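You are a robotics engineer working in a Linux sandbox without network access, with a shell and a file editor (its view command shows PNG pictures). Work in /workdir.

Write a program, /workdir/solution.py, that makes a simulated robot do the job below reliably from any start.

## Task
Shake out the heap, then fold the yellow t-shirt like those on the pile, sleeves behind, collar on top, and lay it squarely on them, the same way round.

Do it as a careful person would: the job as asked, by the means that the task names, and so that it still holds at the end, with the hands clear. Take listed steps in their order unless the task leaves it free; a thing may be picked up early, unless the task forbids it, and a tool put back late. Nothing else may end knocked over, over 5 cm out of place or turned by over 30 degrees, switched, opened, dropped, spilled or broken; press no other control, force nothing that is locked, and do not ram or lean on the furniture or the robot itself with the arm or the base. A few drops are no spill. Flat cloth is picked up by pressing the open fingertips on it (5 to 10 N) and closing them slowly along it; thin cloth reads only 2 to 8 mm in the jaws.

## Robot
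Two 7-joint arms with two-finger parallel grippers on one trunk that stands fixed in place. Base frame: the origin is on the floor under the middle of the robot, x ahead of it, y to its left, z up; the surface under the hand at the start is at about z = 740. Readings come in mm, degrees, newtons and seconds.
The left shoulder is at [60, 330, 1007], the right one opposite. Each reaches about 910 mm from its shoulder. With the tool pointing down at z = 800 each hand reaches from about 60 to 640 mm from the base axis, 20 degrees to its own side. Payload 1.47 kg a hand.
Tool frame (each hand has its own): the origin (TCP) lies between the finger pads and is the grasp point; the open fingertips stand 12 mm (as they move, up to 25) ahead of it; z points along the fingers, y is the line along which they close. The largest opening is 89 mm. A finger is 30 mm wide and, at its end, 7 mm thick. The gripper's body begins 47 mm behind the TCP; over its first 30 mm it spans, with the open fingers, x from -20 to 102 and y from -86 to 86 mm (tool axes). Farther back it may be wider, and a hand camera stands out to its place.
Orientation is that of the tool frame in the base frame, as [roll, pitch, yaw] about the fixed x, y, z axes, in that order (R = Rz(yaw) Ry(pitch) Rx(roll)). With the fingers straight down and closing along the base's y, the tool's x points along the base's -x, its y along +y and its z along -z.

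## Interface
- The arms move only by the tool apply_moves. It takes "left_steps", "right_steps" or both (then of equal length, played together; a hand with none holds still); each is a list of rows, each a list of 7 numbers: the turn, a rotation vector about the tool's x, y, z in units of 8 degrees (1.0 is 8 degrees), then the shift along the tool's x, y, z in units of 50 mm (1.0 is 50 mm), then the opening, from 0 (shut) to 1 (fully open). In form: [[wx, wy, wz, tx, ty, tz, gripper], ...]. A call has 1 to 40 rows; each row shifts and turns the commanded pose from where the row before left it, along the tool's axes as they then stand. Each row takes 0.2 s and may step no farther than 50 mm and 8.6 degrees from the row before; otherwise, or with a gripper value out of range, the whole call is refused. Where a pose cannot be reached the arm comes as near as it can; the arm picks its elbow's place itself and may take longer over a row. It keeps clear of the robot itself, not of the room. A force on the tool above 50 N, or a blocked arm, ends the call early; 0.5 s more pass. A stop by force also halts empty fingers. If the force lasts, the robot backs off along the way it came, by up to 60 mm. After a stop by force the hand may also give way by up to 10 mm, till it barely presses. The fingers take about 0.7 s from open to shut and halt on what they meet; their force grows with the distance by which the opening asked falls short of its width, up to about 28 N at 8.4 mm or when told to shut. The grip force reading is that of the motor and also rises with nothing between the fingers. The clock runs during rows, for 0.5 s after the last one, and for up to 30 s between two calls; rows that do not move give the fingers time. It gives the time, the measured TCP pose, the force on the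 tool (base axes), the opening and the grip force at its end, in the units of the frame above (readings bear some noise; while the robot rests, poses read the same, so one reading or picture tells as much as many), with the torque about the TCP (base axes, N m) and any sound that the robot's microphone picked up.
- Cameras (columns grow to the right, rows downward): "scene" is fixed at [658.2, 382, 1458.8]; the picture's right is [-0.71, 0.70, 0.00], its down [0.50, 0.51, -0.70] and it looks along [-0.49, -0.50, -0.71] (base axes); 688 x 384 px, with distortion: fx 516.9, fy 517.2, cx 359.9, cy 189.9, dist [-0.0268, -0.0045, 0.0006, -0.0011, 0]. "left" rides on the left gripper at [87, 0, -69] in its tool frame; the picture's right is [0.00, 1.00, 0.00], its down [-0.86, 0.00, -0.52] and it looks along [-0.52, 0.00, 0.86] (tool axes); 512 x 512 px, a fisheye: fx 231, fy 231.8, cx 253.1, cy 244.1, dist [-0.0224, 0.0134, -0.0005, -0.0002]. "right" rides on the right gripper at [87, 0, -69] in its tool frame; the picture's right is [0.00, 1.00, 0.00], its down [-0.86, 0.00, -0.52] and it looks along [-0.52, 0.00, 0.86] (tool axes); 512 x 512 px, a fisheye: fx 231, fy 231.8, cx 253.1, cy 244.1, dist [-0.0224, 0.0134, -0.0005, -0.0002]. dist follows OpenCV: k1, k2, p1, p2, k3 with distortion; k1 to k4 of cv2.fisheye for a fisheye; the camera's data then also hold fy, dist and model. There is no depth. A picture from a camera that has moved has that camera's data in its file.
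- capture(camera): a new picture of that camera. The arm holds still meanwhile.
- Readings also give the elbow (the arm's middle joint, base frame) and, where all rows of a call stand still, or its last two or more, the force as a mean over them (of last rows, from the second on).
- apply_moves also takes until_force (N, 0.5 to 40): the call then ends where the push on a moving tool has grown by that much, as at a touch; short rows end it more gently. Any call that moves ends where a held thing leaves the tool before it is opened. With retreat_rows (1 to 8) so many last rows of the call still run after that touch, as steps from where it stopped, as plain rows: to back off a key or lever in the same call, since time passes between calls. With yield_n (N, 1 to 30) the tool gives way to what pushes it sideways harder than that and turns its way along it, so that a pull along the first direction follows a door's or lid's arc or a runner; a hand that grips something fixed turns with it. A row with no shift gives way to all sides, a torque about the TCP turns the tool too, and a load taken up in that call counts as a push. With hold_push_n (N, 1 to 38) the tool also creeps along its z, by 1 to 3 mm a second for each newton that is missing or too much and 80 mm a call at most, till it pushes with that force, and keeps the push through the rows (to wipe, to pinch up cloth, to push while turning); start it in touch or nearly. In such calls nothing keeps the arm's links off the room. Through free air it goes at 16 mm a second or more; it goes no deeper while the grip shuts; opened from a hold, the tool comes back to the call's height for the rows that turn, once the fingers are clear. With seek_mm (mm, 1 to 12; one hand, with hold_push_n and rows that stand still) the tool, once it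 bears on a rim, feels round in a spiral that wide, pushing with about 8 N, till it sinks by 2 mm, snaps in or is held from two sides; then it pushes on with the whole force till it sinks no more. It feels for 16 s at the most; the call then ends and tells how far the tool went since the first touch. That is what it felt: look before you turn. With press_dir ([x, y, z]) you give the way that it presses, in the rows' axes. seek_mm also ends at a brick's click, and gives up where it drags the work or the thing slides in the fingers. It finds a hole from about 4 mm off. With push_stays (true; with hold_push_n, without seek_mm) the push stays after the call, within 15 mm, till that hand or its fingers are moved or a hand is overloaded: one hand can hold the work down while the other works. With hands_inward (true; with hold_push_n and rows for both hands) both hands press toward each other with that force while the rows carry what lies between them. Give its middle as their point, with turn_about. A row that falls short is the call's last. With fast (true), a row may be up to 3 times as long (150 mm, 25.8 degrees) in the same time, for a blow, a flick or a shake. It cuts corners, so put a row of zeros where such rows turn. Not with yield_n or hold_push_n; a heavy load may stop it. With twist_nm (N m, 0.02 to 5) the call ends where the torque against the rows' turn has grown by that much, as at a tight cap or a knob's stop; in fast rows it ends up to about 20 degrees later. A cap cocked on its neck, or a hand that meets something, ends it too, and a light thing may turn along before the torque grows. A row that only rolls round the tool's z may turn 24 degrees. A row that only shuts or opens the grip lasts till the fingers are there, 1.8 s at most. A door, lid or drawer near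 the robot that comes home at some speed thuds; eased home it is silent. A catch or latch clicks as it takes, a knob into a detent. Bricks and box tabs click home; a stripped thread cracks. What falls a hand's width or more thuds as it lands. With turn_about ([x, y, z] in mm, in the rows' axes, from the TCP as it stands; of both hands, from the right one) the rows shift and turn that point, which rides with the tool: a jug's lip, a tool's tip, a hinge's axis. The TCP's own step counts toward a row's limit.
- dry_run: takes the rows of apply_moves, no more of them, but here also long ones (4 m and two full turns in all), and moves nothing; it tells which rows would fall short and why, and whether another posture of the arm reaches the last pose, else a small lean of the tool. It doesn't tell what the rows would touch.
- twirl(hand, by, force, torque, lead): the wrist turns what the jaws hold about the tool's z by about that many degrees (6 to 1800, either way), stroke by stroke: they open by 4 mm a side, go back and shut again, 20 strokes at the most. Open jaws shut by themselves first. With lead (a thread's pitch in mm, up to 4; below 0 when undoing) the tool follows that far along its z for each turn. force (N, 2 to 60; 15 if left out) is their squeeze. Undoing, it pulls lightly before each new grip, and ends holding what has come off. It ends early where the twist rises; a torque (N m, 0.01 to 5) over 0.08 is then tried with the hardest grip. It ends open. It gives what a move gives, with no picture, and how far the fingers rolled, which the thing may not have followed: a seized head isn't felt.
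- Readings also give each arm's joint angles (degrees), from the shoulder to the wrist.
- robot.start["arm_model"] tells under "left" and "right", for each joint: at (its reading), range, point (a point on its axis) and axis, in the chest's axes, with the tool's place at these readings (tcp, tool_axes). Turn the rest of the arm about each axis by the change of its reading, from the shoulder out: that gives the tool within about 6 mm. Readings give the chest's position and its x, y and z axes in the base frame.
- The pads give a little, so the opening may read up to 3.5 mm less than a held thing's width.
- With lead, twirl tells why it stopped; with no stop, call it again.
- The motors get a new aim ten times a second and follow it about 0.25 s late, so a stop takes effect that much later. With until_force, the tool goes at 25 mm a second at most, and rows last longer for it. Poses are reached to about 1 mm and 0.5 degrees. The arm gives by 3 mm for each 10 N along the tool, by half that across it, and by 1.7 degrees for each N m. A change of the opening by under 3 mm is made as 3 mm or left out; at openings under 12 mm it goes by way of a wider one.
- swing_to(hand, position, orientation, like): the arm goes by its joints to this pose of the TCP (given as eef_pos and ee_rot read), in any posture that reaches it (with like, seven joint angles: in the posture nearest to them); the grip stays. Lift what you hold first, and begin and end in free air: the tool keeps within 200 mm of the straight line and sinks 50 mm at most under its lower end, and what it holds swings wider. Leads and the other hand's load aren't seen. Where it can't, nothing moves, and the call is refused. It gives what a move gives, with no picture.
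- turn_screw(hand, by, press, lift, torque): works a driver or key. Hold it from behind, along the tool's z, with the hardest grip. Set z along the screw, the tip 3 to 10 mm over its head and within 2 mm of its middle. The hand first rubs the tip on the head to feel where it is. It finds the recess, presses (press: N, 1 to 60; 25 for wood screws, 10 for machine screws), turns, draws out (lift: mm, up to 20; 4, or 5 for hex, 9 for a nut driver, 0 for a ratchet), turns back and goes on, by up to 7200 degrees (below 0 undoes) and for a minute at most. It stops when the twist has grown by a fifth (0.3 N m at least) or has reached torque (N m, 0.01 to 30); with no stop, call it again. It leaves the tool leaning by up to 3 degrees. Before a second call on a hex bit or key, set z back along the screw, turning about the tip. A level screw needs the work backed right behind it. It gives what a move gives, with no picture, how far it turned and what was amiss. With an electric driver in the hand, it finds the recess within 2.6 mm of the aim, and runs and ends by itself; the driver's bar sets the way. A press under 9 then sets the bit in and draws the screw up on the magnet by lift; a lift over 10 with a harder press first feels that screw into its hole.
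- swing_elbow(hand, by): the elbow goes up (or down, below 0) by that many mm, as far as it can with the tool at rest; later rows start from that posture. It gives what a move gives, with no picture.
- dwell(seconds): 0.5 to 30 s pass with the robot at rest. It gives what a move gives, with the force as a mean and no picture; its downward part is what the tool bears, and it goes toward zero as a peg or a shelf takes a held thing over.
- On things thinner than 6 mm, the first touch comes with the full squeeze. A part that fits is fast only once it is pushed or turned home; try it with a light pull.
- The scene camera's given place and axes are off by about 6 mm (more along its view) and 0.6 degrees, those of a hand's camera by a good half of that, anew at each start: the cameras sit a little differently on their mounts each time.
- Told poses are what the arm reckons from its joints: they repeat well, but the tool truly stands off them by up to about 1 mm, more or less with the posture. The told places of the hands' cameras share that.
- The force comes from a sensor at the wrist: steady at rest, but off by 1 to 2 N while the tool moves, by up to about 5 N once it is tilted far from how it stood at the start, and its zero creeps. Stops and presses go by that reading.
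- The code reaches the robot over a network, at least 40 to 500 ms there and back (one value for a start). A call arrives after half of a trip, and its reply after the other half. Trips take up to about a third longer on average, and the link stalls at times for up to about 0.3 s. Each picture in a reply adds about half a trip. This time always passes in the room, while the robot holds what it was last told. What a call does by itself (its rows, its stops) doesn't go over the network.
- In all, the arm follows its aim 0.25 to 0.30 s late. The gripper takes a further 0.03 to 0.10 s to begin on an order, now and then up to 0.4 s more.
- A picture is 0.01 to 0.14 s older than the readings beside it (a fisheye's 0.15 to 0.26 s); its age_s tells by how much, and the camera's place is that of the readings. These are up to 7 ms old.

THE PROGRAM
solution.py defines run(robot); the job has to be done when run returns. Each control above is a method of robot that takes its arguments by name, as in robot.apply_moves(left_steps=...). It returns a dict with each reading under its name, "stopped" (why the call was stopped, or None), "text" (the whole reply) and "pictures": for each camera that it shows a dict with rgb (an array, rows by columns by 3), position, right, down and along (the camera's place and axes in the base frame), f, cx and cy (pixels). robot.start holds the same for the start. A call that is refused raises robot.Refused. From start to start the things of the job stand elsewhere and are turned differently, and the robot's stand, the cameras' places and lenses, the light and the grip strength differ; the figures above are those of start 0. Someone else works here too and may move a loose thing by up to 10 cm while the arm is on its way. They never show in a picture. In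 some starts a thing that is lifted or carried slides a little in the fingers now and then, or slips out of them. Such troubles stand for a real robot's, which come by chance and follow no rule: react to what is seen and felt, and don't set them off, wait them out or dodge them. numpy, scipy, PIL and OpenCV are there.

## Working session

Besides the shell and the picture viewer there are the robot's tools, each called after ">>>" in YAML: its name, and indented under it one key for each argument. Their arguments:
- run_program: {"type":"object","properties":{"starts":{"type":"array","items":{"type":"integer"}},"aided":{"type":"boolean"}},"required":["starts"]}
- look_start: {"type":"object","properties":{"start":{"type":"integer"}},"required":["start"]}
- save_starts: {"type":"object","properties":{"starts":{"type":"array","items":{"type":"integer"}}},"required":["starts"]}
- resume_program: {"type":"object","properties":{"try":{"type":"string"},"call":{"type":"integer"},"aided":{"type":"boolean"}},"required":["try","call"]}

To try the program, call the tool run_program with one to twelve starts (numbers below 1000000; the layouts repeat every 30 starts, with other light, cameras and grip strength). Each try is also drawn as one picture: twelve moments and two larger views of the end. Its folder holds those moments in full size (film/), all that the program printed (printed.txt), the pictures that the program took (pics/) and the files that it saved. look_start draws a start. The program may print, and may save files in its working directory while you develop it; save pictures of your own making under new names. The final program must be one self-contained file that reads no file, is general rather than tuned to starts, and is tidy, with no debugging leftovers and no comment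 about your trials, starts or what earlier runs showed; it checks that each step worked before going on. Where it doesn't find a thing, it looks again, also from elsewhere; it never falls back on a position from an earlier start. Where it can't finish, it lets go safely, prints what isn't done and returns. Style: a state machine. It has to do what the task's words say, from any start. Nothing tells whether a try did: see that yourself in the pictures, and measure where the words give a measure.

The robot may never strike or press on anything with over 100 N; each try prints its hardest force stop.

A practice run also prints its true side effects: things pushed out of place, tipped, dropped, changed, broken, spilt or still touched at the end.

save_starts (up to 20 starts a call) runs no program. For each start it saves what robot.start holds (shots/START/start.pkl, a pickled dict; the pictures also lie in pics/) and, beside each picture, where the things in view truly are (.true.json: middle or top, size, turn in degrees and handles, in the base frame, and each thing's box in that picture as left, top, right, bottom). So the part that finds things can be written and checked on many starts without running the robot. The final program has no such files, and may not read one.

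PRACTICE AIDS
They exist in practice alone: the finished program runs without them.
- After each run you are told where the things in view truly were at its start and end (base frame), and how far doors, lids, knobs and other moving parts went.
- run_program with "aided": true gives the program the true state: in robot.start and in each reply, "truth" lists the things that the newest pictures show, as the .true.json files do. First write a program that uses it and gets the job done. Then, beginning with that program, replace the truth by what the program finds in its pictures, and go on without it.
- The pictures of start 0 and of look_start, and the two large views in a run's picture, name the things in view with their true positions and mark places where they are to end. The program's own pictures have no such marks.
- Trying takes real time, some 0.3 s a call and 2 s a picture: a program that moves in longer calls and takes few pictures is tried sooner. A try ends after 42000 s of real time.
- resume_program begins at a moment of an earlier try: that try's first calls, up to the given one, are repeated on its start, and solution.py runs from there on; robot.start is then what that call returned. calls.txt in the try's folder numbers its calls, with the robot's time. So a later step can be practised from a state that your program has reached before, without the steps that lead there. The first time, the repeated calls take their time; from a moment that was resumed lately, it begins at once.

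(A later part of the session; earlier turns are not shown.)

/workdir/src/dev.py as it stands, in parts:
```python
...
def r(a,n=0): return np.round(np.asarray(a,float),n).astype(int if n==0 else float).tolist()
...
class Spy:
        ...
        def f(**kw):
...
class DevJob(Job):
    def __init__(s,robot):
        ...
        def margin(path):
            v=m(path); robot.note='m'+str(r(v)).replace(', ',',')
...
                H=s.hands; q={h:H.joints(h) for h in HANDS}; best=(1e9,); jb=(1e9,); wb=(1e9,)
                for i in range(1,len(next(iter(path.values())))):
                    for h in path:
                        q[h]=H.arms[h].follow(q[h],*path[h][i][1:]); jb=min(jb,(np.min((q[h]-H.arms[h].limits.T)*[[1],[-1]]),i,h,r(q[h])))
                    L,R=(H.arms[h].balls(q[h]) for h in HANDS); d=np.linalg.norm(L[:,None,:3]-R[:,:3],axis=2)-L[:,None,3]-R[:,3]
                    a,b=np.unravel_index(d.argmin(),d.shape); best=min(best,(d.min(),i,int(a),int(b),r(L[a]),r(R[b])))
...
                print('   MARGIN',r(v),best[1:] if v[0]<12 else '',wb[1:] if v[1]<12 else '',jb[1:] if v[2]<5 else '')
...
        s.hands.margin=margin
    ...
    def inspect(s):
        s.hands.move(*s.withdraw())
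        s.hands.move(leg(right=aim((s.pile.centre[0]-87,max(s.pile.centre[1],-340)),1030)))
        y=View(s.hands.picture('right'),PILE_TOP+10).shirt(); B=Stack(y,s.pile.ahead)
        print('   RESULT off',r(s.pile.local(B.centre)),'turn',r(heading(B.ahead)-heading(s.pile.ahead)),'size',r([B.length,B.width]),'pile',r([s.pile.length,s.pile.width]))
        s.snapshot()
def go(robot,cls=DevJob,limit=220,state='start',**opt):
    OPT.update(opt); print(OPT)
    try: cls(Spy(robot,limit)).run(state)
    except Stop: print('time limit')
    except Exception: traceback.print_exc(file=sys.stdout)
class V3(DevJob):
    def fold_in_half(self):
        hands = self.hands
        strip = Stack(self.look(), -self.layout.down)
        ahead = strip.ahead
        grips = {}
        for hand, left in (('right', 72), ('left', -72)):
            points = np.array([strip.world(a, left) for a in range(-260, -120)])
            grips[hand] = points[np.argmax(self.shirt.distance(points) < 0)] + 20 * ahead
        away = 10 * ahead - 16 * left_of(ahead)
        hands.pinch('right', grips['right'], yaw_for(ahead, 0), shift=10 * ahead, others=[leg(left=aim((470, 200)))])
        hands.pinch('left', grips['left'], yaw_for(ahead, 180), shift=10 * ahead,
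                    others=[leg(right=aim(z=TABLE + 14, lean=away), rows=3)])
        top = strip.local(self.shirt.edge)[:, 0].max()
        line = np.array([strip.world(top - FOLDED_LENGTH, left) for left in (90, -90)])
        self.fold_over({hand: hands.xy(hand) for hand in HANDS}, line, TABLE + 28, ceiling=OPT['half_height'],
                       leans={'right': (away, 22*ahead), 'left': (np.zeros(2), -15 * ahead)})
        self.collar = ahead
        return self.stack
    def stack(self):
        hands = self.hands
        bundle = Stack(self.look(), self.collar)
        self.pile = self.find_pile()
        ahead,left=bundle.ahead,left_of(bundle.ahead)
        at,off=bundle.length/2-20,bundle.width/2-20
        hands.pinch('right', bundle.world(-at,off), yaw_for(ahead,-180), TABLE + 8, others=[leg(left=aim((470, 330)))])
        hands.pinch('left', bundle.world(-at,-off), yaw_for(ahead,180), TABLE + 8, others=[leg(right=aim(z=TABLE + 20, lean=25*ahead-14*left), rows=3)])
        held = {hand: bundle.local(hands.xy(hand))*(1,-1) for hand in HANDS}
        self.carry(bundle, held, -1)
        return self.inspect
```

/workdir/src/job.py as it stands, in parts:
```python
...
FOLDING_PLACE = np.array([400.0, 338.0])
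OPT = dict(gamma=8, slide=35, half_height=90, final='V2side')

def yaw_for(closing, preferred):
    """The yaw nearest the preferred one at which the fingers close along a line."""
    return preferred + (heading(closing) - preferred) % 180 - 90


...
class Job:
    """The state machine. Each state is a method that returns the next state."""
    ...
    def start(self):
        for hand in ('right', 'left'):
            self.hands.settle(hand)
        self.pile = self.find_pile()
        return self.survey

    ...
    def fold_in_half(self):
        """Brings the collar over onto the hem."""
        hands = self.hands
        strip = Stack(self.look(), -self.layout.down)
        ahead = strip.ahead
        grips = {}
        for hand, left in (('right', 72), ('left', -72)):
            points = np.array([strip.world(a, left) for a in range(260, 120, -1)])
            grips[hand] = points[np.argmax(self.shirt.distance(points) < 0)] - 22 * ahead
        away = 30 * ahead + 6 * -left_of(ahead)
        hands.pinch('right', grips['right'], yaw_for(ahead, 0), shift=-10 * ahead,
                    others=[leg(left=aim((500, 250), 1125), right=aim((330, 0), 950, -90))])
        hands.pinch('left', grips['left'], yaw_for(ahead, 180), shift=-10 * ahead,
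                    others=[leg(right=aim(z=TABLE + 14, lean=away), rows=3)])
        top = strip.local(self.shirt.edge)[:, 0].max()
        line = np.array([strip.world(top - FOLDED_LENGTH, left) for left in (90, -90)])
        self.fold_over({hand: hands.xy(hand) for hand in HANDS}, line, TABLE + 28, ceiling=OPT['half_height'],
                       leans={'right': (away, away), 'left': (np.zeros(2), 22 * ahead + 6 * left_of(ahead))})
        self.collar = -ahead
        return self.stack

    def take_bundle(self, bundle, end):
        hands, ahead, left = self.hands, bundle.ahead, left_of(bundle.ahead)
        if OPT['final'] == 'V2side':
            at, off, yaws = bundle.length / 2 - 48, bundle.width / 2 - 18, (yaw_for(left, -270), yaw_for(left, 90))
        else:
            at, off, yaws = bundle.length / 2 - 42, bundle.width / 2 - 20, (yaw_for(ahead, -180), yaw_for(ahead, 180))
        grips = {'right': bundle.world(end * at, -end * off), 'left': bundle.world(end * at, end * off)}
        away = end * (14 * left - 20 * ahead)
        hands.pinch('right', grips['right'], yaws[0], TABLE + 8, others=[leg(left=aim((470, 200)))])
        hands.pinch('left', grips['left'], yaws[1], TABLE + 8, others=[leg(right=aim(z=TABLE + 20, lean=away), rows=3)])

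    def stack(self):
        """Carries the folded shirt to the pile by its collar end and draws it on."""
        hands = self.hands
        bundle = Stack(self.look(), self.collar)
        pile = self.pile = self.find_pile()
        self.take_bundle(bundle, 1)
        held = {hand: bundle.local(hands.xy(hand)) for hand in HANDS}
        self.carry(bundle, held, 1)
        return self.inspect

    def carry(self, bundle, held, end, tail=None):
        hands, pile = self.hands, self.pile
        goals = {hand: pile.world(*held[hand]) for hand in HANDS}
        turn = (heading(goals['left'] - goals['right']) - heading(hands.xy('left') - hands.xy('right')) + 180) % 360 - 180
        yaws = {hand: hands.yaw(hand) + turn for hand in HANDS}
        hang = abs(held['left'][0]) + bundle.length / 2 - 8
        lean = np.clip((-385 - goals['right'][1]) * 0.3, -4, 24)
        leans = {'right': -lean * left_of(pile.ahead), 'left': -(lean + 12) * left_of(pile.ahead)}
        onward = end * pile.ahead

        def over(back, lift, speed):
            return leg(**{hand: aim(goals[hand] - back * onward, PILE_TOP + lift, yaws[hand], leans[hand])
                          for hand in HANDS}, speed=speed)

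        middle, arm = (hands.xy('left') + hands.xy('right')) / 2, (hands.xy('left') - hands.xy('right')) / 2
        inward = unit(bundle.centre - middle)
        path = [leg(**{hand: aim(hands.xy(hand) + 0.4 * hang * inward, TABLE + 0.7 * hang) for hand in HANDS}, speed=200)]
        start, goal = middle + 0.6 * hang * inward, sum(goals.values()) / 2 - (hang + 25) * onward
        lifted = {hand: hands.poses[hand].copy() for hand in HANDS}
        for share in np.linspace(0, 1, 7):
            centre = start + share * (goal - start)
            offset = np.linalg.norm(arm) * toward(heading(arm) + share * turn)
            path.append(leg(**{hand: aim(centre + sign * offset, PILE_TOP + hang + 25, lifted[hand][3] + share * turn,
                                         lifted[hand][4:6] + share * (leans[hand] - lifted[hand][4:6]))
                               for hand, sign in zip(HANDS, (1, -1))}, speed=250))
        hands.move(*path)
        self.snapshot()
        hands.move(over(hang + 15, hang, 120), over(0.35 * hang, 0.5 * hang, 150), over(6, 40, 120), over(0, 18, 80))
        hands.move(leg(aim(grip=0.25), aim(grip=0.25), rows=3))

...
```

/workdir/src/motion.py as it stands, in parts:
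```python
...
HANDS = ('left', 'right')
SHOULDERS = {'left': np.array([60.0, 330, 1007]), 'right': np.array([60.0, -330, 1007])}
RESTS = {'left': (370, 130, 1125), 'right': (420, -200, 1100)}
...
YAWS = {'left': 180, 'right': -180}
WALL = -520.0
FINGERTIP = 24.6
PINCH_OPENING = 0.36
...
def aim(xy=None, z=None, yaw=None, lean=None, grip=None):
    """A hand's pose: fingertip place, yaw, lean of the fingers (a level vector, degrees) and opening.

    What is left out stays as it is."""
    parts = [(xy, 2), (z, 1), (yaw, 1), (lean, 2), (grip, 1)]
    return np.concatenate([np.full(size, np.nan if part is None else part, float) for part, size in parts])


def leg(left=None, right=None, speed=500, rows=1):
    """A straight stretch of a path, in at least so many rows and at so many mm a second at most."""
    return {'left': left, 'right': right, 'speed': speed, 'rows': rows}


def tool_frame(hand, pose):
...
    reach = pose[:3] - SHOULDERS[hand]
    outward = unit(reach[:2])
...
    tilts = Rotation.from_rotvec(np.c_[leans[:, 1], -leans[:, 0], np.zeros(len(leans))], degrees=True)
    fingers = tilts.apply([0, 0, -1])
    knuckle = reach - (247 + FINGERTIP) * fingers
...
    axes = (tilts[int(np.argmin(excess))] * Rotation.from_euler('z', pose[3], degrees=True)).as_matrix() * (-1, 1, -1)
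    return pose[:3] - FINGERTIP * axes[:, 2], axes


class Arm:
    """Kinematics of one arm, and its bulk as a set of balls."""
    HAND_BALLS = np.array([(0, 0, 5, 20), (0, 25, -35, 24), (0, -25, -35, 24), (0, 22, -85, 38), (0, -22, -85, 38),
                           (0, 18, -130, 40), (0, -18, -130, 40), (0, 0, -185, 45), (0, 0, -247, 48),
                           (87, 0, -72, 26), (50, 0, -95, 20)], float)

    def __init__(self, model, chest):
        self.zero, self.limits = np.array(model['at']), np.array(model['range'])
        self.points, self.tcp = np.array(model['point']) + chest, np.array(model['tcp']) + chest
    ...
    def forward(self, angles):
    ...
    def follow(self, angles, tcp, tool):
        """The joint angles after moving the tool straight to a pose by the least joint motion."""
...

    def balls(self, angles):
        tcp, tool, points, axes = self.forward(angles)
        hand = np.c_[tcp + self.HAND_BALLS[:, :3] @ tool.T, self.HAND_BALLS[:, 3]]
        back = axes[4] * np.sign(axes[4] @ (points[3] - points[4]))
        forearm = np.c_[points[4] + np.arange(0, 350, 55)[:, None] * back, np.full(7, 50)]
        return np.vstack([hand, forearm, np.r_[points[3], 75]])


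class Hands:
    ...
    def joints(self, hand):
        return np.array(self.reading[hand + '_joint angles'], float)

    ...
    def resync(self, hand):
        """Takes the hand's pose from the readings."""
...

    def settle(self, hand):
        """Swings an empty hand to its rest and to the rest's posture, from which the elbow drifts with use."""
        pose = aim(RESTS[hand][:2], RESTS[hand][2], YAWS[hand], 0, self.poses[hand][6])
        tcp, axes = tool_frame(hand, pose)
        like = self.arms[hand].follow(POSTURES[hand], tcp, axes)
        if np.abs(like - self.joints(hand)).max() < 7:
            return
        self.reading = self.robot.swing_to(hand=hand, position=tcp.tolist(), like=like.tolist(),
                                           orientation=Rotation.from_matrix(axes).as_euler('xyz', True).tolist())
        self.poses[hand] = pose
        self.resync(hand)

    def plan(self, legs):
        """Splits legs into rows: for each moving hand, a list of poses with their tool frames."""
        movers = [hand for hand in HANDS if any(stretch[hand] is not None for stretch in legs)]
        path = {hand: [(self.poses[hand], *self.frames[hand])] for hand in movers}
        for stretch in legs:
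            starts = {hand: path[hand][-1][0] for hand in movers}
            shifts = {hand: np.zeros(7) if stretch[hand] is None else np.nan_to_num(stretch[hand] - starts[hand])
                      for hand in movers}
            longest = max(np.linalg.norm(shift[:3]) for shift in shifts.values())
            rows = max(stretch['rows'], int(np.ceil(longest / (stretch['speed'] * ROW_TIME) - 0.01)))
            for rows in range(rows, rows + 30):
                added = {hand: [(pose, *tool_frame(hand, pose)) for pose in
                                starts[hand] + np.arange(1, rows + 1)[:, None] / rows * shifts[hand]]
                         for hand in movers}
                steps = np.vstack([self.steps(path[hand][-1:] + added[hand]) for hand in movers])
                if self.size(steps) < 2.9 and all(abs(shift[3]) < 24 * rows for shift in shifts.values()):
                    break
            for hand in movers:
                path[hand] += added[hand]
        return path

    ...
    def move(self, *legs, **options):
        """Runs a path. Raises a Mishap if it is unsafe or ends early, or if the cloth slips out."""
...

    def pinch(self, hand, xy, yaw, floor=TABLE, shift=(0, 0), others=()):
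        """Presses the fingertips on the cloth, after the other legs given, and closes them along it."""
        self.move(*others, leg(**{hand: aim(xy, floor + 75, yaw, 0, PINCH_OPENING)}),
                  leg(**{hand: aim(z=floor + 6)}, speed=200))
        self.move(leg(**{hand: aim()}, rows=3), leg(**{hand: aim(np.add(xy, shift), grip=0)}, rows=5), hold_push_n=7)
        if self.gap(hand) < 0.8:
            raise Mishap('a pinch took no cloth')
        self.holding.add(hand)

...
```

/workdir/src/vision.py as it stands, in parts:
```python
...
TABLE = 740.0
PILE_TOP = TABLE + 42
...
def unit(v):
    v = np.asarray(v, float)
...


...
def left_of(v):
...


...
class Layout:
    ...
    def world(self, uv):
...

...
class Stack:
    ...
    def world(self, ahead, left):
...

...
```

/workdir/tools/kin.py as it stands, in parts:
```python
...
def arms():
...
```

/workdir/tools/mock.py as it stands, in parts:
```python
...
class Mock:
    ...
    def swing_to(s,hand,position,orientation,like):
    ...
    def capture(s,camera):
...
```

```bash
cd /workdir; python - <<'E'
s=open('src/motion.py').read()
a=s.index('def tool_frame'); b=s.index('class Arm')
s=s[:a]+'''def tool_frame(hand, pose):
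    """TCP and tool axes for a pose. The fingers lean as far as it takes to keep the arm
    from being stretched out or folded up, and its elbow from swinging out behind."""
    reach = pose[:3] - SHOULDERS[hand]
    outward = unit(reach[:2])
    leans = pose[4:6] + np.array(sorted(np.arange(-70, 80, 0.5), key=abs))[:, None] * outward
    tilts = Rotation.from_rotvec(np.c_[leans[:, 1], -leans[:, 0], np.zeros(len(leans))], degrees=True)
    fingers = tilts.apply([0, 0, -1])
    knuckle = reach - (247 + FINGERTIP) * fingers
    crosswise = knuckle - np.sum(knuckle * fingers, axis=1, keepdims=True) * fingers
    wrist = knuckle - 76 * crosswise / np.maximum(np.linalg.norm(crosswise, axis=1, keepdims=True), 1)
    span = np.linalg.norm(wrist, axis=1)
    forearm = np.linalg.norm(wrist - np.r_[-85 * outward, 285], axis=1)
    excess = np.abs(span - np.clip(span, 165, 625)) + np.maximum(351 - forearm, 0)
    axes = (tilts[int(np.argmin(excess))] * Rotation.from_euler('z', pose[3], degrees=True)).as_matrix() * (-1, 1, -1)
    return pose[:3] - FINGERTIP * axes[:, 2], axes


'''+s[b:]
s=s.replace("'right': (370, -200, 1125)}","'right': (420, -200, 1100)}").replace("POSTURES = {'left': (20, -10, 0, 110, 0, 80, 0), 'right': (-20, -10, 50, 110, 0, 80, 0)}","POSTURES = {'left': (33, -19, 0, 106, 0, 93, 33), 'right': (1, -18, 15, 109, 5, 89, 15)}")
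open('src/motion.py','w').write(s)
s=open('src/dev.py').read()
s=s.replace("best=(1e9,); jb=(1e9,)","best=(1e9,); jb=(1e9,); wb=(1e9,)")
s=s.replace("                print('   MARGIN'","                    wb=min(wb,(min(np.min(R[:,1]-R[:,3]),R[-1,1]-100),i,int(np.argmin(R[:,1]-R[:,3])),r(R[-1,:3]),r(q['right'])))\n                print('   MARGIN'")
s=s.replace("jb[1:] if v[2]<12 else '')","wb[1:] if v[1]<12 else '',jb[1:] if v[2]<5 else '')").replace("if v.min()<12:","if (v-(12,12,5)).min()<0:").replace("return v+(25,10,0)","return v+OPT.get('lax',(25,10,0))")
open('src/dev.py','w').write(s)
E
for n in 10 13 25; do echo "--- $n"; python tools/mock.py $n lax=999 | sed 's/ F\[0\]//g' | grep -A1 -E "MARGIN|IK|Error" | grep -v "^--" | cut -c1-190; done
```

```text
--- 10
   MARGIN [152, 141, 4]   (14, 'left', [-45, -16, 60, 171, -50, -8, 171])
39 ap14 t=81.6 l[362,218,783] g3.5|r[442,-61,782] g3.5 m[152,141,4]  
   MARGIN [172, 146, 4]   (1, 'left', [-45, -16, 61, 171, -49, -9, 171])
41 ap4 t=83.2 l[335,217,792] g17.8|r[412,-61,790] g17.8 m[172,146,4]  
   MARGIN [68, -8, 18]  (12, 18, [160, -428, 1270], [-66, 27, 91, 162, -43, 2, -116]) 
50 ap14 t=106.8 l[475,-61,791] g3.5|r[326,-64,789] g3.5 m[68,-8,18]  
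   MARGIN [82, -20, 15]  (4, 18, [160, -440, 1265], [-68, 27, 81, 166, -48, -3, -123]) 
52 ap4 t=108.4 l[475,-91,799] g17.8|r[326,-94,797] g17.8 m[82,-20,15]  
   MARGIN [16, -121, 18]  (1, 18, [97, -541, 1213], [-93, 50, 115, 163, -43, 30, -120]) 
53 ap9 t=111.0 l[370,130,1150] g32.0|r[420,-200,1125] g32.0 m[16,-121,18]  
   IK right 1.7456080223466726
   IK right 1.2964491590483862
60 ap9 t=126.0 l[475,-57,779] g32.0|r[319,-65,782] g3.5 m[62,104,14]  
   MARGIN [6, -61, -11] (13, 3, 6, [356, -101, 1082, 38], [322, -173, 1107, 40]) (19, 17, [-49, -481, 1239], [-138, 45, 131, 135, -29, 111, 12]) (7, 'right', [-132, 21, 186, 142, 5, 35, 141]
   IK right 1.491004079982103
62 ap19 t=133.0 l[236,-298,993] g3.5|r[241,-462,994] g3.5 m[6,-61,-11]  
   MARGIN [42, -62, 28]  (2, 17, [-48, -482, 1239], [-138, 45, 130, 139, -32, 105, 14]) 
64 ap12 t=136.2 l[427,-307,820] g3.5|r[419,-462,823] g3.5 m[42,-62,28]  
   MARGIN [42, -40, 35]  (3, 18, [32, -460, 1273], [-119, 32, 133, 133, -37, 80, 32]) 
66 ap6 t=139.6 l[370,130,1150] g32.0|r[420,-200,1125] g32.0 m[42,-40,35]  
   MARGIN [256, -84, 31]  (3, 17, [10, -504, 1243], [-118, 44, 135, 126, -16, 111, 29]) 
67 ap3 t=141.0 l[370,130,1150] g32.0|r[283,-341,1052] g32.0 m[256,-84,31]  
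--- 13
   MARGIN [68, -8, 18]  (12, 18, [160, -428, 1270], [-66, 27, 91, 162, -43, 2, -116]) 
50 ap14 t=107.0 l[475,-61,791] g3.5|r[326,-64,789] g3.5 m[68,-8,18]  
   MARGIN [82, -20, 15]  (4, 18, [160, -440, 1265], [-68, 27, 81, 166, -48, -3, -123]) 
52 ap4 t=108.6 l[475,-91,799] g17.8|r[326,-94,797] g17.8 m[82,-20,15]  
   MARGIN [16, -121, 18]  (1, 18, [97, -541, 1213], [-93, 50, 115, 163, -43, 30, -120]) 
53 ap9 t=111.2 l[370,130,1150] g32.0|r[420,-200,1125] g32.0 m[16,-121,18]  
   IK right 1.7912494257655733
   IK right 1.5100609935420195
60 ap9 t=126.2 l[475,-57,779] g32.0|r[319,-65,782] g3.5 m[62,103,14]  
   MARGIN [1, 1, -12] (14, 3, 6, [344, -89, 1084, 38], [318, -159, 1110, 40]) (15, 18, [13, -419, 1287], [-130, 29, 157, 136, -5, 98, 64]) (7, 'right', [-132, 21, 187, 142, 5, 35, 141])
   IK right 1.537579900935916
62 ap15 t=132.4 l[324,-109,997] g3.5|r[258,-238,995] g3.5 m[1,1,-12]  
   MARGIN [10, -17, 19] (1, 3, 6, [323, -120, 1072, 38], [325, -206, 1092, 40]) (7, 18, [-16, -437, 1274], [-140, 34, 142, 155, -21, 55, 49]) 
64 ap12 t=135.6 l[489,-205,824] g3.5|r[411,-339,825] g3.5 m[10,-17,19]  
   MARGIN [53, -13, 26]  (2, 18, [7, -433, 1281], [-134, 30, 141, 142, -18, 62, 42]) 
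66 ap5 t=138.8 l[370,130,1150] g32.0|r[420,-200,1125] g32.0 m[53,-13,26]  
   MARGIN [230, -16, 22]  (2, 18, [20, -436, 1282], [-123, 31, 152, 126, -10, 98, 34]) 
67 ap2 t=140.0 l[370,130,1150] g32.0|r[315,-239,1054] g32.0 m[230,-16,22]  
--- 25
   MARGIN [152, 142, 4]   (14, 'left', [-44, -16, 60, 171, -49, -8, 171])
39 ap14 t=81.6 l[362,218,783] g3.5|r[442,-61,782] g3.5 m[152,142,4]  
   MARGIN [172, 147, 4]   (1, 'left', [-45, -16, 61, 171, -48, -9, 171])
41 ap4 t=83.2 l[335,217,792] g17.8|r[412,-61,790] g17.8 m[172,147,4]  
   MARGIN [68, -7, 18]  (12, 18, [160, -427, 1270], [-66, 26, 91, 162, -43, 2, -116]) 
50 ap14 t=106.8 l[475,-61,791] g3.5|r[326,-64,789] g3.5 m[68,-7,18]  
   MARGIN [82, -20, 15]  (4, 18, [160, -440, 1265], [-68, 27, 81, 166, -48, -3, -123]) 
52 ap4 t=108.4 l[475,-91,799] g17.8|r[326,-94,797] g17.8 m[82,-20,15]  
   MARGIN [16, -121, 18]  (1, 18, [97, -541, 1214], [-93, 50, 115, 163, -43, 30, -120]) 
53 ap9 t=111.0 l[370,130,1150] g32.0|r[420,-200,1125] g32.0 m[16,-121,18]  
   IK right 1.7522957965581072
   IK right 1.3460118509147994
60 ap9 t=126.0 l[475,-57,779] g32.0|r[319,-65,782] g3.5 m[62,103,14]  
   MARGIN [19, -106, -11]  (19, 17, [-46, -526, 1205], [-129, 54, 127, 133, -31, 96, -17]) (7, 'right', [-132, 21, 186, 142, 5, 35, 141])
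   IK right 1.5028669998917854
62 ap19 t=133.0 l[242,-304,997] g3.5|r[328,-436,997] g3.5 m[19,-106,-11]  
   MARGIN [53, -109, 39]  (4, 17, [-28, -529, 1210], [-126, 52, 122, 142, -39, 77, -11]) 
64 ap12 t=136.2 l[404,-202,824] g3.5|r[486,-334,825] g3.5 m[53,-109,39]  
   MARGIN [53, -76, 49]  (3, 17, [142, -496, 1240], [-80, 36, 81, 132, -42, 52, -3]) 
65 ap3 t=137.6 l[404,-202,824] g22.2|r[486,-334,825] g22.2 m[53,-76,49]  
   MARGIN [53, -70, 38]  (1, 17, [112, -490, 1253], [-90, 34, 95, 129, -35, 62, -7]) 
66 ap5 t=139.4 l[370,130,1150] g32.0|r[420,-200,1125] g32.0 m[53,-70,38]  
   MARGIN [260, -79, 34]  (2, 18, [32, -499, 1250], [-112, 42, 137, 125, -18, 105, 35]) 
67 ap2 t=140.6 l[370,130,1150] g32.0|r[313,-301,1053] g32.0 m[260,-79,34]  
```

```bash
cd /workdir; python - <<'E'
s=open('src/motion.py').read()
s=s.replace('''    def balls(self, angles):''','''    def twisted(self, angles, twist):
        """The posture for the same tool pose in which the upper arm is twisted by so much."""
        tcp, tool = self.forward(angles)[:2]
        angles = np.array(angles, float)
        for _ in range(60):
            angles[2] += np.clip(twist - angles[2], -8, 8)
            angles = self.follow(angles, tcp, tool)
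            if abs(twist - angles[2]) < 1:
                break
        return angles

    def balls(self, angles):''')
open('src/motion.py','w').write(s)
E
cat > solution.py <<'E'
import sys; sys.path.insert(0,'/workdir/src')
from dev import *
def run(robot):
    spy=Spy(robot,200); J=DevJob(spy); H=J.hands
    def say(t): print('    ',t,r(H.joints('right')),H.reading['right_elbow'],flush=True)
    def elbow(by):
        H.reading=spy.swing_elbow(hand='right',by=by); say('elbow %d'%by); print('      ',[l for l in H.reading['text'].split('\n') if not l.startswith(('left','right_','right j','chest','clock'))])
    def twist(t):
        q=H.arms['right'].twisted(H.joints('right'),t); p,R=H.frames['right']
        H.reading=spy.swing_to(hand='right',position=p.tolist(),like=q.tolist(),orientation=Rotation.from_matrix(R).as_euler('xyz',True).tolist()); say('twist %s'%r(q))
    def mv(*legs):
        path=H.plan(legs); q=H.joints('right')
        for x in path['right'][1:]: q=H.arms['right'].follow(q,*x[1:])
        H.move(*legs); say('move pred %s'%r(q))
    J.start(); say('rest')
    H.move(leg(aim((480,400),1150,grip=.36),aim(grip=.36)))
    mv(leg(right=aim((330,0),1000,-90)),leg(right=aim((326,280),900,0)))
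    elbow(100); twist(-20)
    mv(leg(right=aim((326,280),850,lean=(0,30))),leg(right=aim((326,220),930)),leg(right=aim((326,-60),930)),leg(right=aim((326,-100),860)))
    elbow(-20); elbow(100); twist(60); elbow(100)
    mv(leg(right=aim((420,-200),1100,-180,0))); H.settle('right'); say('settle')
    spy.capture(camera='right'); spy.capture(camera='left')
E
echo ok
```

```text
ok
```

>>> run_program:
  starts: [0]

```text
start 0: the program crashed; ended at 9 s after 3 calls; force stops 0; side effects: none; picture: runs/007_start0/film.png
truly, at the start (base frame, mm): yellow t-shirt middle [390.0, 58.0, 772.0], its own corners (two of the hem, then the upper outer ends) [[469.0, 63.0, 741.0], [397.0, 54.0, 741.0], [341.0, 156.0, 741.0], [445.0, -19.0, 741.0]], the middle of its top edge [306.0, 80.0, 745.0], 21% lying open; folded green t-shirt middle [388.0, -350.0, 771.0], turned -78.0 degrees; folded blue t-shirt middle [398.0, -338.0, 750.0], turned -81.0 degrees; bamboo tray middle [373.0, 487.0, 751.0], turned -90.0 degrees; stone caddy middle [624.0, 357.0, 751.0], turned -90.0 degrees
truly, at the end (base frame, mm): yellow t-shirt middle [390.0, 58.0, 772.0], its own corners (two of the hem, then the upper outer ends) [[469.0, 63.0, 741.0], [397.0, 54.0, 741.0], [341.0, 156.0, 741.0], [445.0, -19.0, 741.0]], the middle of its top edge [306.0, 80.0, 745.0], 21% lying open; folded green t-shirt middle [388.0, -350.0, 771.0], turned -78.0 degrees; folded blue t-shirt middle [398.0, -338.0, 750.0], turned -81.0 degrees; red towel middle [630.0, -296.0, 765.0], its own corners [[577.0, -316.0, 744.0], [630.0, -410.0, 743.0], [625.0, -278.0, 816.0], [676.0, -128.0, 741.0]], 20% lying open
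1 sw0 t=3.9 l[386,255,1105] F[0,0,0] g88.8|r[420,-200,1124] F[0,0,0] g88.8   
2 sw0 t=8.6 l[370,130,1150] F[0,0,0] g88.8|r[420,-200,1124] F[0,0,0] g88.8   
3 cap right
Traceback (most recent call last):
  File "solution.py", line 15, in run
    J.start(); say('rest')
    ~~~~~~~^^
  File "/workdir/src/job.py", line 41, in start
    self.pile = self.find_pile()
                ~~~~~~~~~~~~~~^^
  File "/workdir/src/job.py", line 82, in find_pile
    green = View(self.hands.picture('right'), PILE_TOP - 12).green()
                 ~~~~~~~~~~~~~~~~~~^^^^^^^^^
  File "/workdir/src/motion.py", line 235, in picture
    return self.robot.capture(camera=hand)['pictures'][hand]
           ~~~~~~~~~~~~~~~~~~^^^^^^^^^^^^^
  File "/workdir/src/dev.py", line 21, in f
    if l['clock']>s.limit: raise Stop()
       ~^^^^^^^^^
KeyError: 'clock'
```

```bash
cd /workdir; sed -i "s/if l\['clock'\]>s.limit/if l.get('clock',0)>s.limit/" src/dev.py
```

```text
(no output)
```

>>> run_program:
  starts: [0]
  aided: true

```text
start 0: the program ran to its end; ended at 29 s after 15 calls; force stops 0; side effects: none; picture: runs/008_start0/film.png
truly, at the start (base frame, mm): yellow t-shirt middle [390.0, 58.0, 772.0], its own corners (two of the hem, then the upper outer ends) [[469.0, 63.0, 741.0], [397.0, 54.0, 741.0], [341.0, 156.0, 741.0], [445.0, -19.0, 741.0]], the middle of its top edge [306.0, 80.0, 745.0], 21% lying open; folded green t-shirt middle [388.0, -350.0, 771.0], turned -78.0 degrees; folded blue t-shirt middle [398.0, -338.0, 750.0], turned -81.0 degrees; bamboo tray middle [373.0, 487.0, 751.0], turned -90.0 degrees; stone caddy middle [624.0, 357.0, 751.0], turned -90.0 degrees
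truly, at the end (base frame, mm): yellow t-shirt middle [390.0, 58.0, 772.0], its own corners (two of the hem, then the upper outer ends) [[469.0, 63.0, 741.0], [397.0, 54.0, 741.0], [341.0, 156.0, 741.0], [445.0, -19.0, 741.0]], the middle of its top edge [306.0, 80.0, 745.0], 21% lying open; folded green t-shirt middle [388.0, -350.0, 771.0], turned -78.0 degrees; folded blue t-shirt middle [398.0, -338.0, 750.0], turned -81.0 degrees; red towel middle [630.0, -296.0, 765.0], its own corners [[577.0, -316.0, 744.0], [630.0, -410.0, 743.0], [625.0, -278.0, 816.0], [676.0, -128.0, 741.0]], 20% lying open; green soap bar middle [578.0, 497.0, 754.0], turned -82.0 degrees; stone caddy middle [624.0, 357.0, 751.0], turned -90.0 degrees
, -102.0, 1182.9]
   MARGIN [164, -1, 0]  (7, 18, [21, -421, 1288], [53, -28, -26, 163, 28, 31, -175]) (7, 'right', [53, -28, -26, 163, 28, 31, -175])
8 ap7 t=19.5 l[480,398,1174] F[0,0,0] g32.1|r[326,-110,884] F[0,0,0] g32.1 m[164,-1,0] stopped in row 7 (right hand): the arm was blocked (forearm on something outside); the commanded pose is now t 
     move pred [53, -28, -26, 163, 28, 31, -175] [58, -29, -31, 163, 24, 30, -172] [27.1, -433.0, 1283.8]
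9 sw0 t=21.6 l[480,397,1174] F[0,0,0] g32.1|r[327,-113,883] F[0,0,0] g32.1  stopped (right hand): the arm was blocked (forearm on something outside); the commanded pose is now the measur REACH
     elbow -20 [54, -28, -27, 163, 27, 31, -174] [22.1, -423.0, 1287.0]
       ['right hand out of reach, approached as far as the arm can: row 1', 'the right forearm leant on something, up to 61 N', 'hardest press of base, trunk or arm so far: 60 N', 'stops so far: 2', 'stopped (right hand): the arm was blocked (forearm on something outside); the commanded pose is now the measured one']
10 sw0 t=22.7 l[480,397,1174] F[0,0,0] g32.1|r[327,-113,883] F[0,0,0] g32.1   REACH
     elbow 100 [54, -28, -27, 163, 27, 31, -173] [22.1, -423.0, 1287.0]
       ['right hand out of reach, approached as far as the arm can: row 1', 'hardest press of base, trunk or arm so far: 60 N', 'stops so far: 2']
11 sw0 t=24.8 l[480,396,1173] F[0,0,0] g32.1|r[328,-115,881] F[0,0,0] g32.1  stopped (right hand): the arm was blocked (forearm on something outside); the commanded pose is now the measur 
     twist [-38, -50, 59, 157, 76, 75, -206] [55, -28, -29, 163, 25, 31, -172] [23.8, -425.0, 1286.9]
12 sw0 t=25.9 l[480,396,1173] F[0,0,0] g32.1|r[328,-115,881] F[0,0,0] g32.1   REACH
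     elbow 100 [55, -28, -29, 163, 25, 31, -172] [25.1, -424.9, 1287.1]
       ['right hand out of reach, approached as far as the arm can: row 1', 'hardest press of base, trunk or arm so far: 69 N', 'stops so far: 3']
   MARGIN [435, 8, 24]  (1, 18, [4, -412, 1288], [45, -29, -20, 157, 21, 41, -145]) 
13 ap8 t=28.5 l[480,396,1174] F[0,0,0] g32.1|r[423,-200,1124] F[0,0,0] g32.1 m[435,8,24]  
     move pred [7, -18, 11, 109, 3, 89, 17] [8, -16, 10, 108, 2, 89, 18] [25.2, -325.0, 1302.9]
     settle [8, -16, 10, 108, 2, 89, 18] [25.2, -325.0, 1302.9]
14 cap right
     T [[469, 63, 741], [397, 54, 741], [341, 156, 741], [445, -19, 741], [306, 80, 745]] 0.21 851.0
15 cap left
     T [[469, 63, 741], [397, 54, 741], [341, 156, 741], [445, -19, 741], [306, 80, 745]] 0.21 851.0
```

```bash
cd /workdir; head -14 runs/008_start0/printed.txt | cut -c1-220
```

```text
1 sw0 t=3.9 l[386,255,1105] F[0,0,0] g88.8|r[420,-200,1124] F[0,0,0] g88.8   
2 sw0 t=8.6 l[370,130,1150] F[0,0,0] g88.8|r[420,-200,1124] F[0,0,0] g88.8   
3 cap right
     T [[469, 63, 741], [397, 54, 741], [341, 156, 741], [445, -19, 741], [306, 80, 745]] 0.21 851.0
     rest [1, -18, 15, 109, 5, 89, 16] [16.2, -317.1, 1301.0]
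4 ap3 t=11.3 l[480,398,1174] F[0,0,0] g32.1|r[420,-200,1124] F[0,0,0] g32.1 m[301,103,72]  
5 ap8 t=13.9 l[480,399,1174] F[0,0,0] g32.1|r[322,280,923] F[0,0,0] g32.1 m[112,97,63]  
     move pred [47, 48, 35, 61, -26, 78, -102] [47, 48, 35, 61, -26, 79, -102] [203.9, -128.0, 1172.1]
6 sw0 t=15.1 l[480,398,1174] F[0,0,0] g32.1|r[324,280,925] F[0,0,0] g32.1   REACH
     elbow 100 [52, 45, 25, 62, -18, 76, -105] [190.0, -126.0, 1180.1]
       ['right hand out of reach, approached as far as the arm can: row 1']
7 sw0 t=16.9 l[480,398,1174] F[0,0,0] g32.1|r[326,280,925] F[0,0,0] g32.1   
     twist [78, 44, -20, 62, 14, 76, -120] [76, 44, -16, 62, 11, 76, -119] [133.9, -102.0, 1182.9]
   MARGIN [164, -1, 0]  (7, 18, [21, -421, 1288], [53, -28, -26, 163, 28, 31, -175]) (7, 'right', [53, -28, -26, 163, 28, 31, -175])
```

```bash
cd /workdir; python - <<'E'
s=open('src/motion.py').read()
s=s.replace("WALL = -520.0","WALL = -515.0").replace("np.clip(span, 165, 625)","np.clip(span, 172, 625)")
a=s.index('    def settle'); b=s.index('    def plan')
s=s[:a]+'''    def swing(self, hand, pose, like):
        tcp, axes = tool_frame(hand, pose)
        self.reading = self.robot.swing_to(hand=hand, position=tcp.tolist(), like=like.tolist(),
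                                           orientation=Rotation.from_matrix(axes).as_euler('xyz', True).tolist())
        self.poses[hand] = pose
        self.resync(hand)

    def settle(self, hand):
        """Swings an empty hand to its rest and to the rest's posture, from which the elbow drifts with use."""
        pose = aim(RESTS[hand][:2], RESTS[hand][2], YAWS[hand], 0, self.poses[hand][6])
        like = self.arms[hand].follow(POSTURES[hand], *tool_frame(hand, pose))
        if np.abs(like - self.joints(hand)).max() > 10:
            self.swing(hand, pose, like)

'''+s[b:]
a=s.index('    def pinch'); b=s.index('        self.move(leg(**{hand: aim()}, rows=3)')
s=s[:a]+'''    def pinch(self, hand, xy, yaw, floor=TABLE, shift=(0, 0), others=(), twist=None):
        """Presses the fingertips on the cloth, after the other legs given, and closes them along it."""
        legs = [*others, leg(**{hand: aim(xy, floor + 75, yaw, 0, PINCH_OPENING)})]
        if twist is not None:
            self.move(*legs)
            legs = []
            if abs(self.joints(hand)[2] - twist) > 8:
                self.swing(hand, self.poses[hand], self.arms[hand].twisted(self.joints(hand), twist))
        self.move(*legs, leg(**{hand: aim(xy, floor + 6, yaw, 0)}, speed=200))
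'''+s[b:]
open('src/motion.py','w').write(s)
s=open('src/job.py').read()
s=s.replace("OPT = dict(gamma=8, slide=35, half_height=90, final='V2side')","OPT = dict(gamma=8, slide=35, half_height=90, final='V2side', t1=10, t2=10, trail=35)")
s=s.replace("""        away = 30 * ahead + 6 * -left_of(ahead)
""","""        away = 30 * ahead
""")
s=s.replace("""others=[leg(left=aim((500, 250), 1125), right=aim((330, 0), 950, -90))])""","""twist=OPT['t1'],
                    others=[leg(left=aim((480, 400), 1150), right=aim((350, 0), 980, -90))])""")
s=s.replace("leans={'right': (away, away), 'left': (np.zeros(2), 22 * ahead + 6 * left_of(ahead))})","leans={'right': (away, 5 * ahead), 'left': (np.zeros(2), 5 * ahead + 14 * left_of(ahead))})")
a=s.index("        away = end * (14"); b=s.index("    def stack")
s=s[:a]+'''        hands.pinch('left', grips['left'], yaws[1], TABLE + 8)
        hands.pinch('right', grips['right'], yaws[0], TABLE + 8, twist=OPT['t2'],
                    others=[leg(left=aim(z=TABLE + 20, lean=(-14, -12)), right=aim((370, -150), 950), rows=3)])

'''+s[b:]
s=s.replace('''        def over(back, lift, speed):
            return leg(**{hand: aim(goals[hand] - back * onward, PILE_TOP + lift, yaws[hand], leans[hand])
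                          for hand in HANDS}, speed=speed)
''','''        trail = -OPT['trail'] * onward * (end > 0)

        def over(back, lift, speed):
            return leg(**{hand: aim(goals[hand] - back * onward, PILE_TOP + lift, yaws[hand],
                                    leans[hand] + trail * min(1, back / hang)) for hand in HANDS}, speed=speed)
''')
s=s.replace("share * (leans[hand] - lifted[hand][4:6])","share * (leans[hand] + trail - lifted[hand][4:6])")
open('src/job.py','w').write(s)
s=open('src/dev.py').read()
s=s.replace("OPT.get('lax',(25,10,0))","OPT.get('lax',(15,0,0))")
s=s.replace("s.hands.move(leg(right=aim((s.pile.centre[0]-87,max(s.pile.centre[1],-340)),1030)))","s.hands.settle('right')")
s=s.replace("""        away = 10 * ahead - 16 * left_of(ahead)
        hands.pinch('right', grips['right'], yaw_for(ahead, 0), shift=10 * ahead, others=[leg(left=aim((470, 200)))])
        hands.pinch('left', grips['left'], yaw_for(ahead, 180), shift=10 * ahead,
                    others=[leg(right=aim(z=TABLE + 14, lean=away), rows=3)])
""","""        away = np.array([-14.,-12])
        hands.pinch('left', grips['left'], yaw_for(ahead, 180), shift=10 * ahead)
        hands.pinch('right', grips['right'], yaw_for(ahead, 0), shift=10 * ahead, twist=OPT['t1'],
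                    others=[leg(left=aim(z=TABLE + 14, lean=away), right=aim((370,-160),950,-60), rows=3)])
""").replace("leans={'right': (away, 22*ahead), 'left': (np.zeros(2), -15 * ahead)})","leans={'right': (np.zeros(2), 22*ahead), 'left': (away, -15 * ahead)})")
s=s.replace("""        hands.pinch('right', bundle.world(-at,off), yaw_for(ahead,-180), TABLE + 8, others=[leg(left=aim((470, 330)))])
""","""        hands.pinch('right', bundle.world(-at,off), yaw_for(ahead,-180), TABLE + 8, twist=OPT['t2'], others=[leg(left=aim((470, 380)))])
""")
open('src/dev.py','w').write(s)
E
cat > tmp/m3.py <<'E'
import sys,io,contextlib,re; sys.path.insert(0,'tools')
from mock import *
def mk(base):
  class J(base):
    def __init__(s,robot):
        Job.__init__(s,robot); s.spy=robot; m=s.hands.margin
        def margin(path):
            v=m(path); st=[f.name for f in traceback.extract_stack() if f.name in('survey','shake_out','lay_out','fold_side','fold_in_half','stack','inspect')][0]
            if st=='stack' and 'look' in [f.name for f in traceback.extract_stack()]: st='fold_in_half'
            LOG[st]=np.minimum(LOG.get(st,1e9),v); return v+1000
        s.hands.margin=margin
    def late(s):
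        s.start(); s.layout=type('L',(),dict(down=np.array([0,-1.])))(); return s.fold_in_half
  return J
for o in eval(sys.argv[1]):
    LOG={}
    for n in eval(sys.argv[2]):
        with contextlib.redirect_stdout(io.StringIO()) as f: go(Mock(n),mk(V3 if o.get('final')=='V3' else DevJob),limit=400,state=sys.argv[3],**o)
        if 'Traceback' in f.getvalue(): print(f.getvalue()[-500:])
    print(o,{k:r(v) for k,v in LOG.items()},flush=True)
E
python tmp/m3.py "[dict(final=f,t1=t,t2=t) for f in ('V2side','V2end','V3') for t in (-15,0,15,30)]" "(10,13,25,27)" late
```

```text
{'final': 'V2side', 't1': -15, 't2': -15} {'fold_in_half': [20, 39, 26], 'stack': [36, -100, 26], 'inspect': [42, -91, 31]}
{'final': 'V2side', 't1': 0, 't2': 0} {'fold_in_half': [20, 71, 28], 'stack': [36, -39, 24], 'inspect': [42, -24, 30]}
{'final': 'V2side', 't1': 15, 't2': 15} {'fold_in_half': [20, 94, 20], 'stack': [36, 8, 24], 'inspect': [42, 18, 29]}
{'final': 'V2side', 't1': 30, 't2': 30} {'fold_in_half': [20, -33, 21], 'stack': [36, 21, 24], 'inspect': [42, 21, 29]}
{'final': 'V2end', 't1': -15, 't2': -15} {'fold_in_half': [20, 39, 26], 'stack': [2, -98, -3], 'inspect': [8, -83, -3]}
{'final': 'V2end', 't1': 0, 't2': 0} {'fold_in_half': [20, 71, 28], 'stack': [2, -37, -3], 'inspect': [8, -15, -3]}
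{'final': 'V2end', 't1': 15, 't2': 15} {'fold_in_half': [20, 94, 20], 'stack': [2, 10, -3], 'inspect': [8, 26, -3]}
{'final': 'V2end', 't1': 30, 't2': 30} {'fold_in_half': [20, -33, 21], 'stack': [2, 33, -3], 'inspect': [8, 33, -3]}
{'final': 'V3', 't1': -15, 't2': -15} {'fold_in_half': [39, 32, 33], 'stack': [5, -121, -30], 'inspect': [2, -111, -28]}
{'final': 'V3', 't1': 0, 't2': 0} {'fold_in_half': [39, 61, 33], 'stack': [5, -62, -30], 'inspect': [2, -52, -28]}
{'final': 'V3', 't1': 15, 't2': 15} {'fold_in_half': [39, 61, 33], 'stack': [5, -3, -30], 'inspect': [2, 3, -28]}
{'final': 'V3', 't1': 30, 't2': 30} {'fold_in_half': [39, 62, 33], 'stack': [5, 30, -30], 'inspect': [2, 34, -28]}
```

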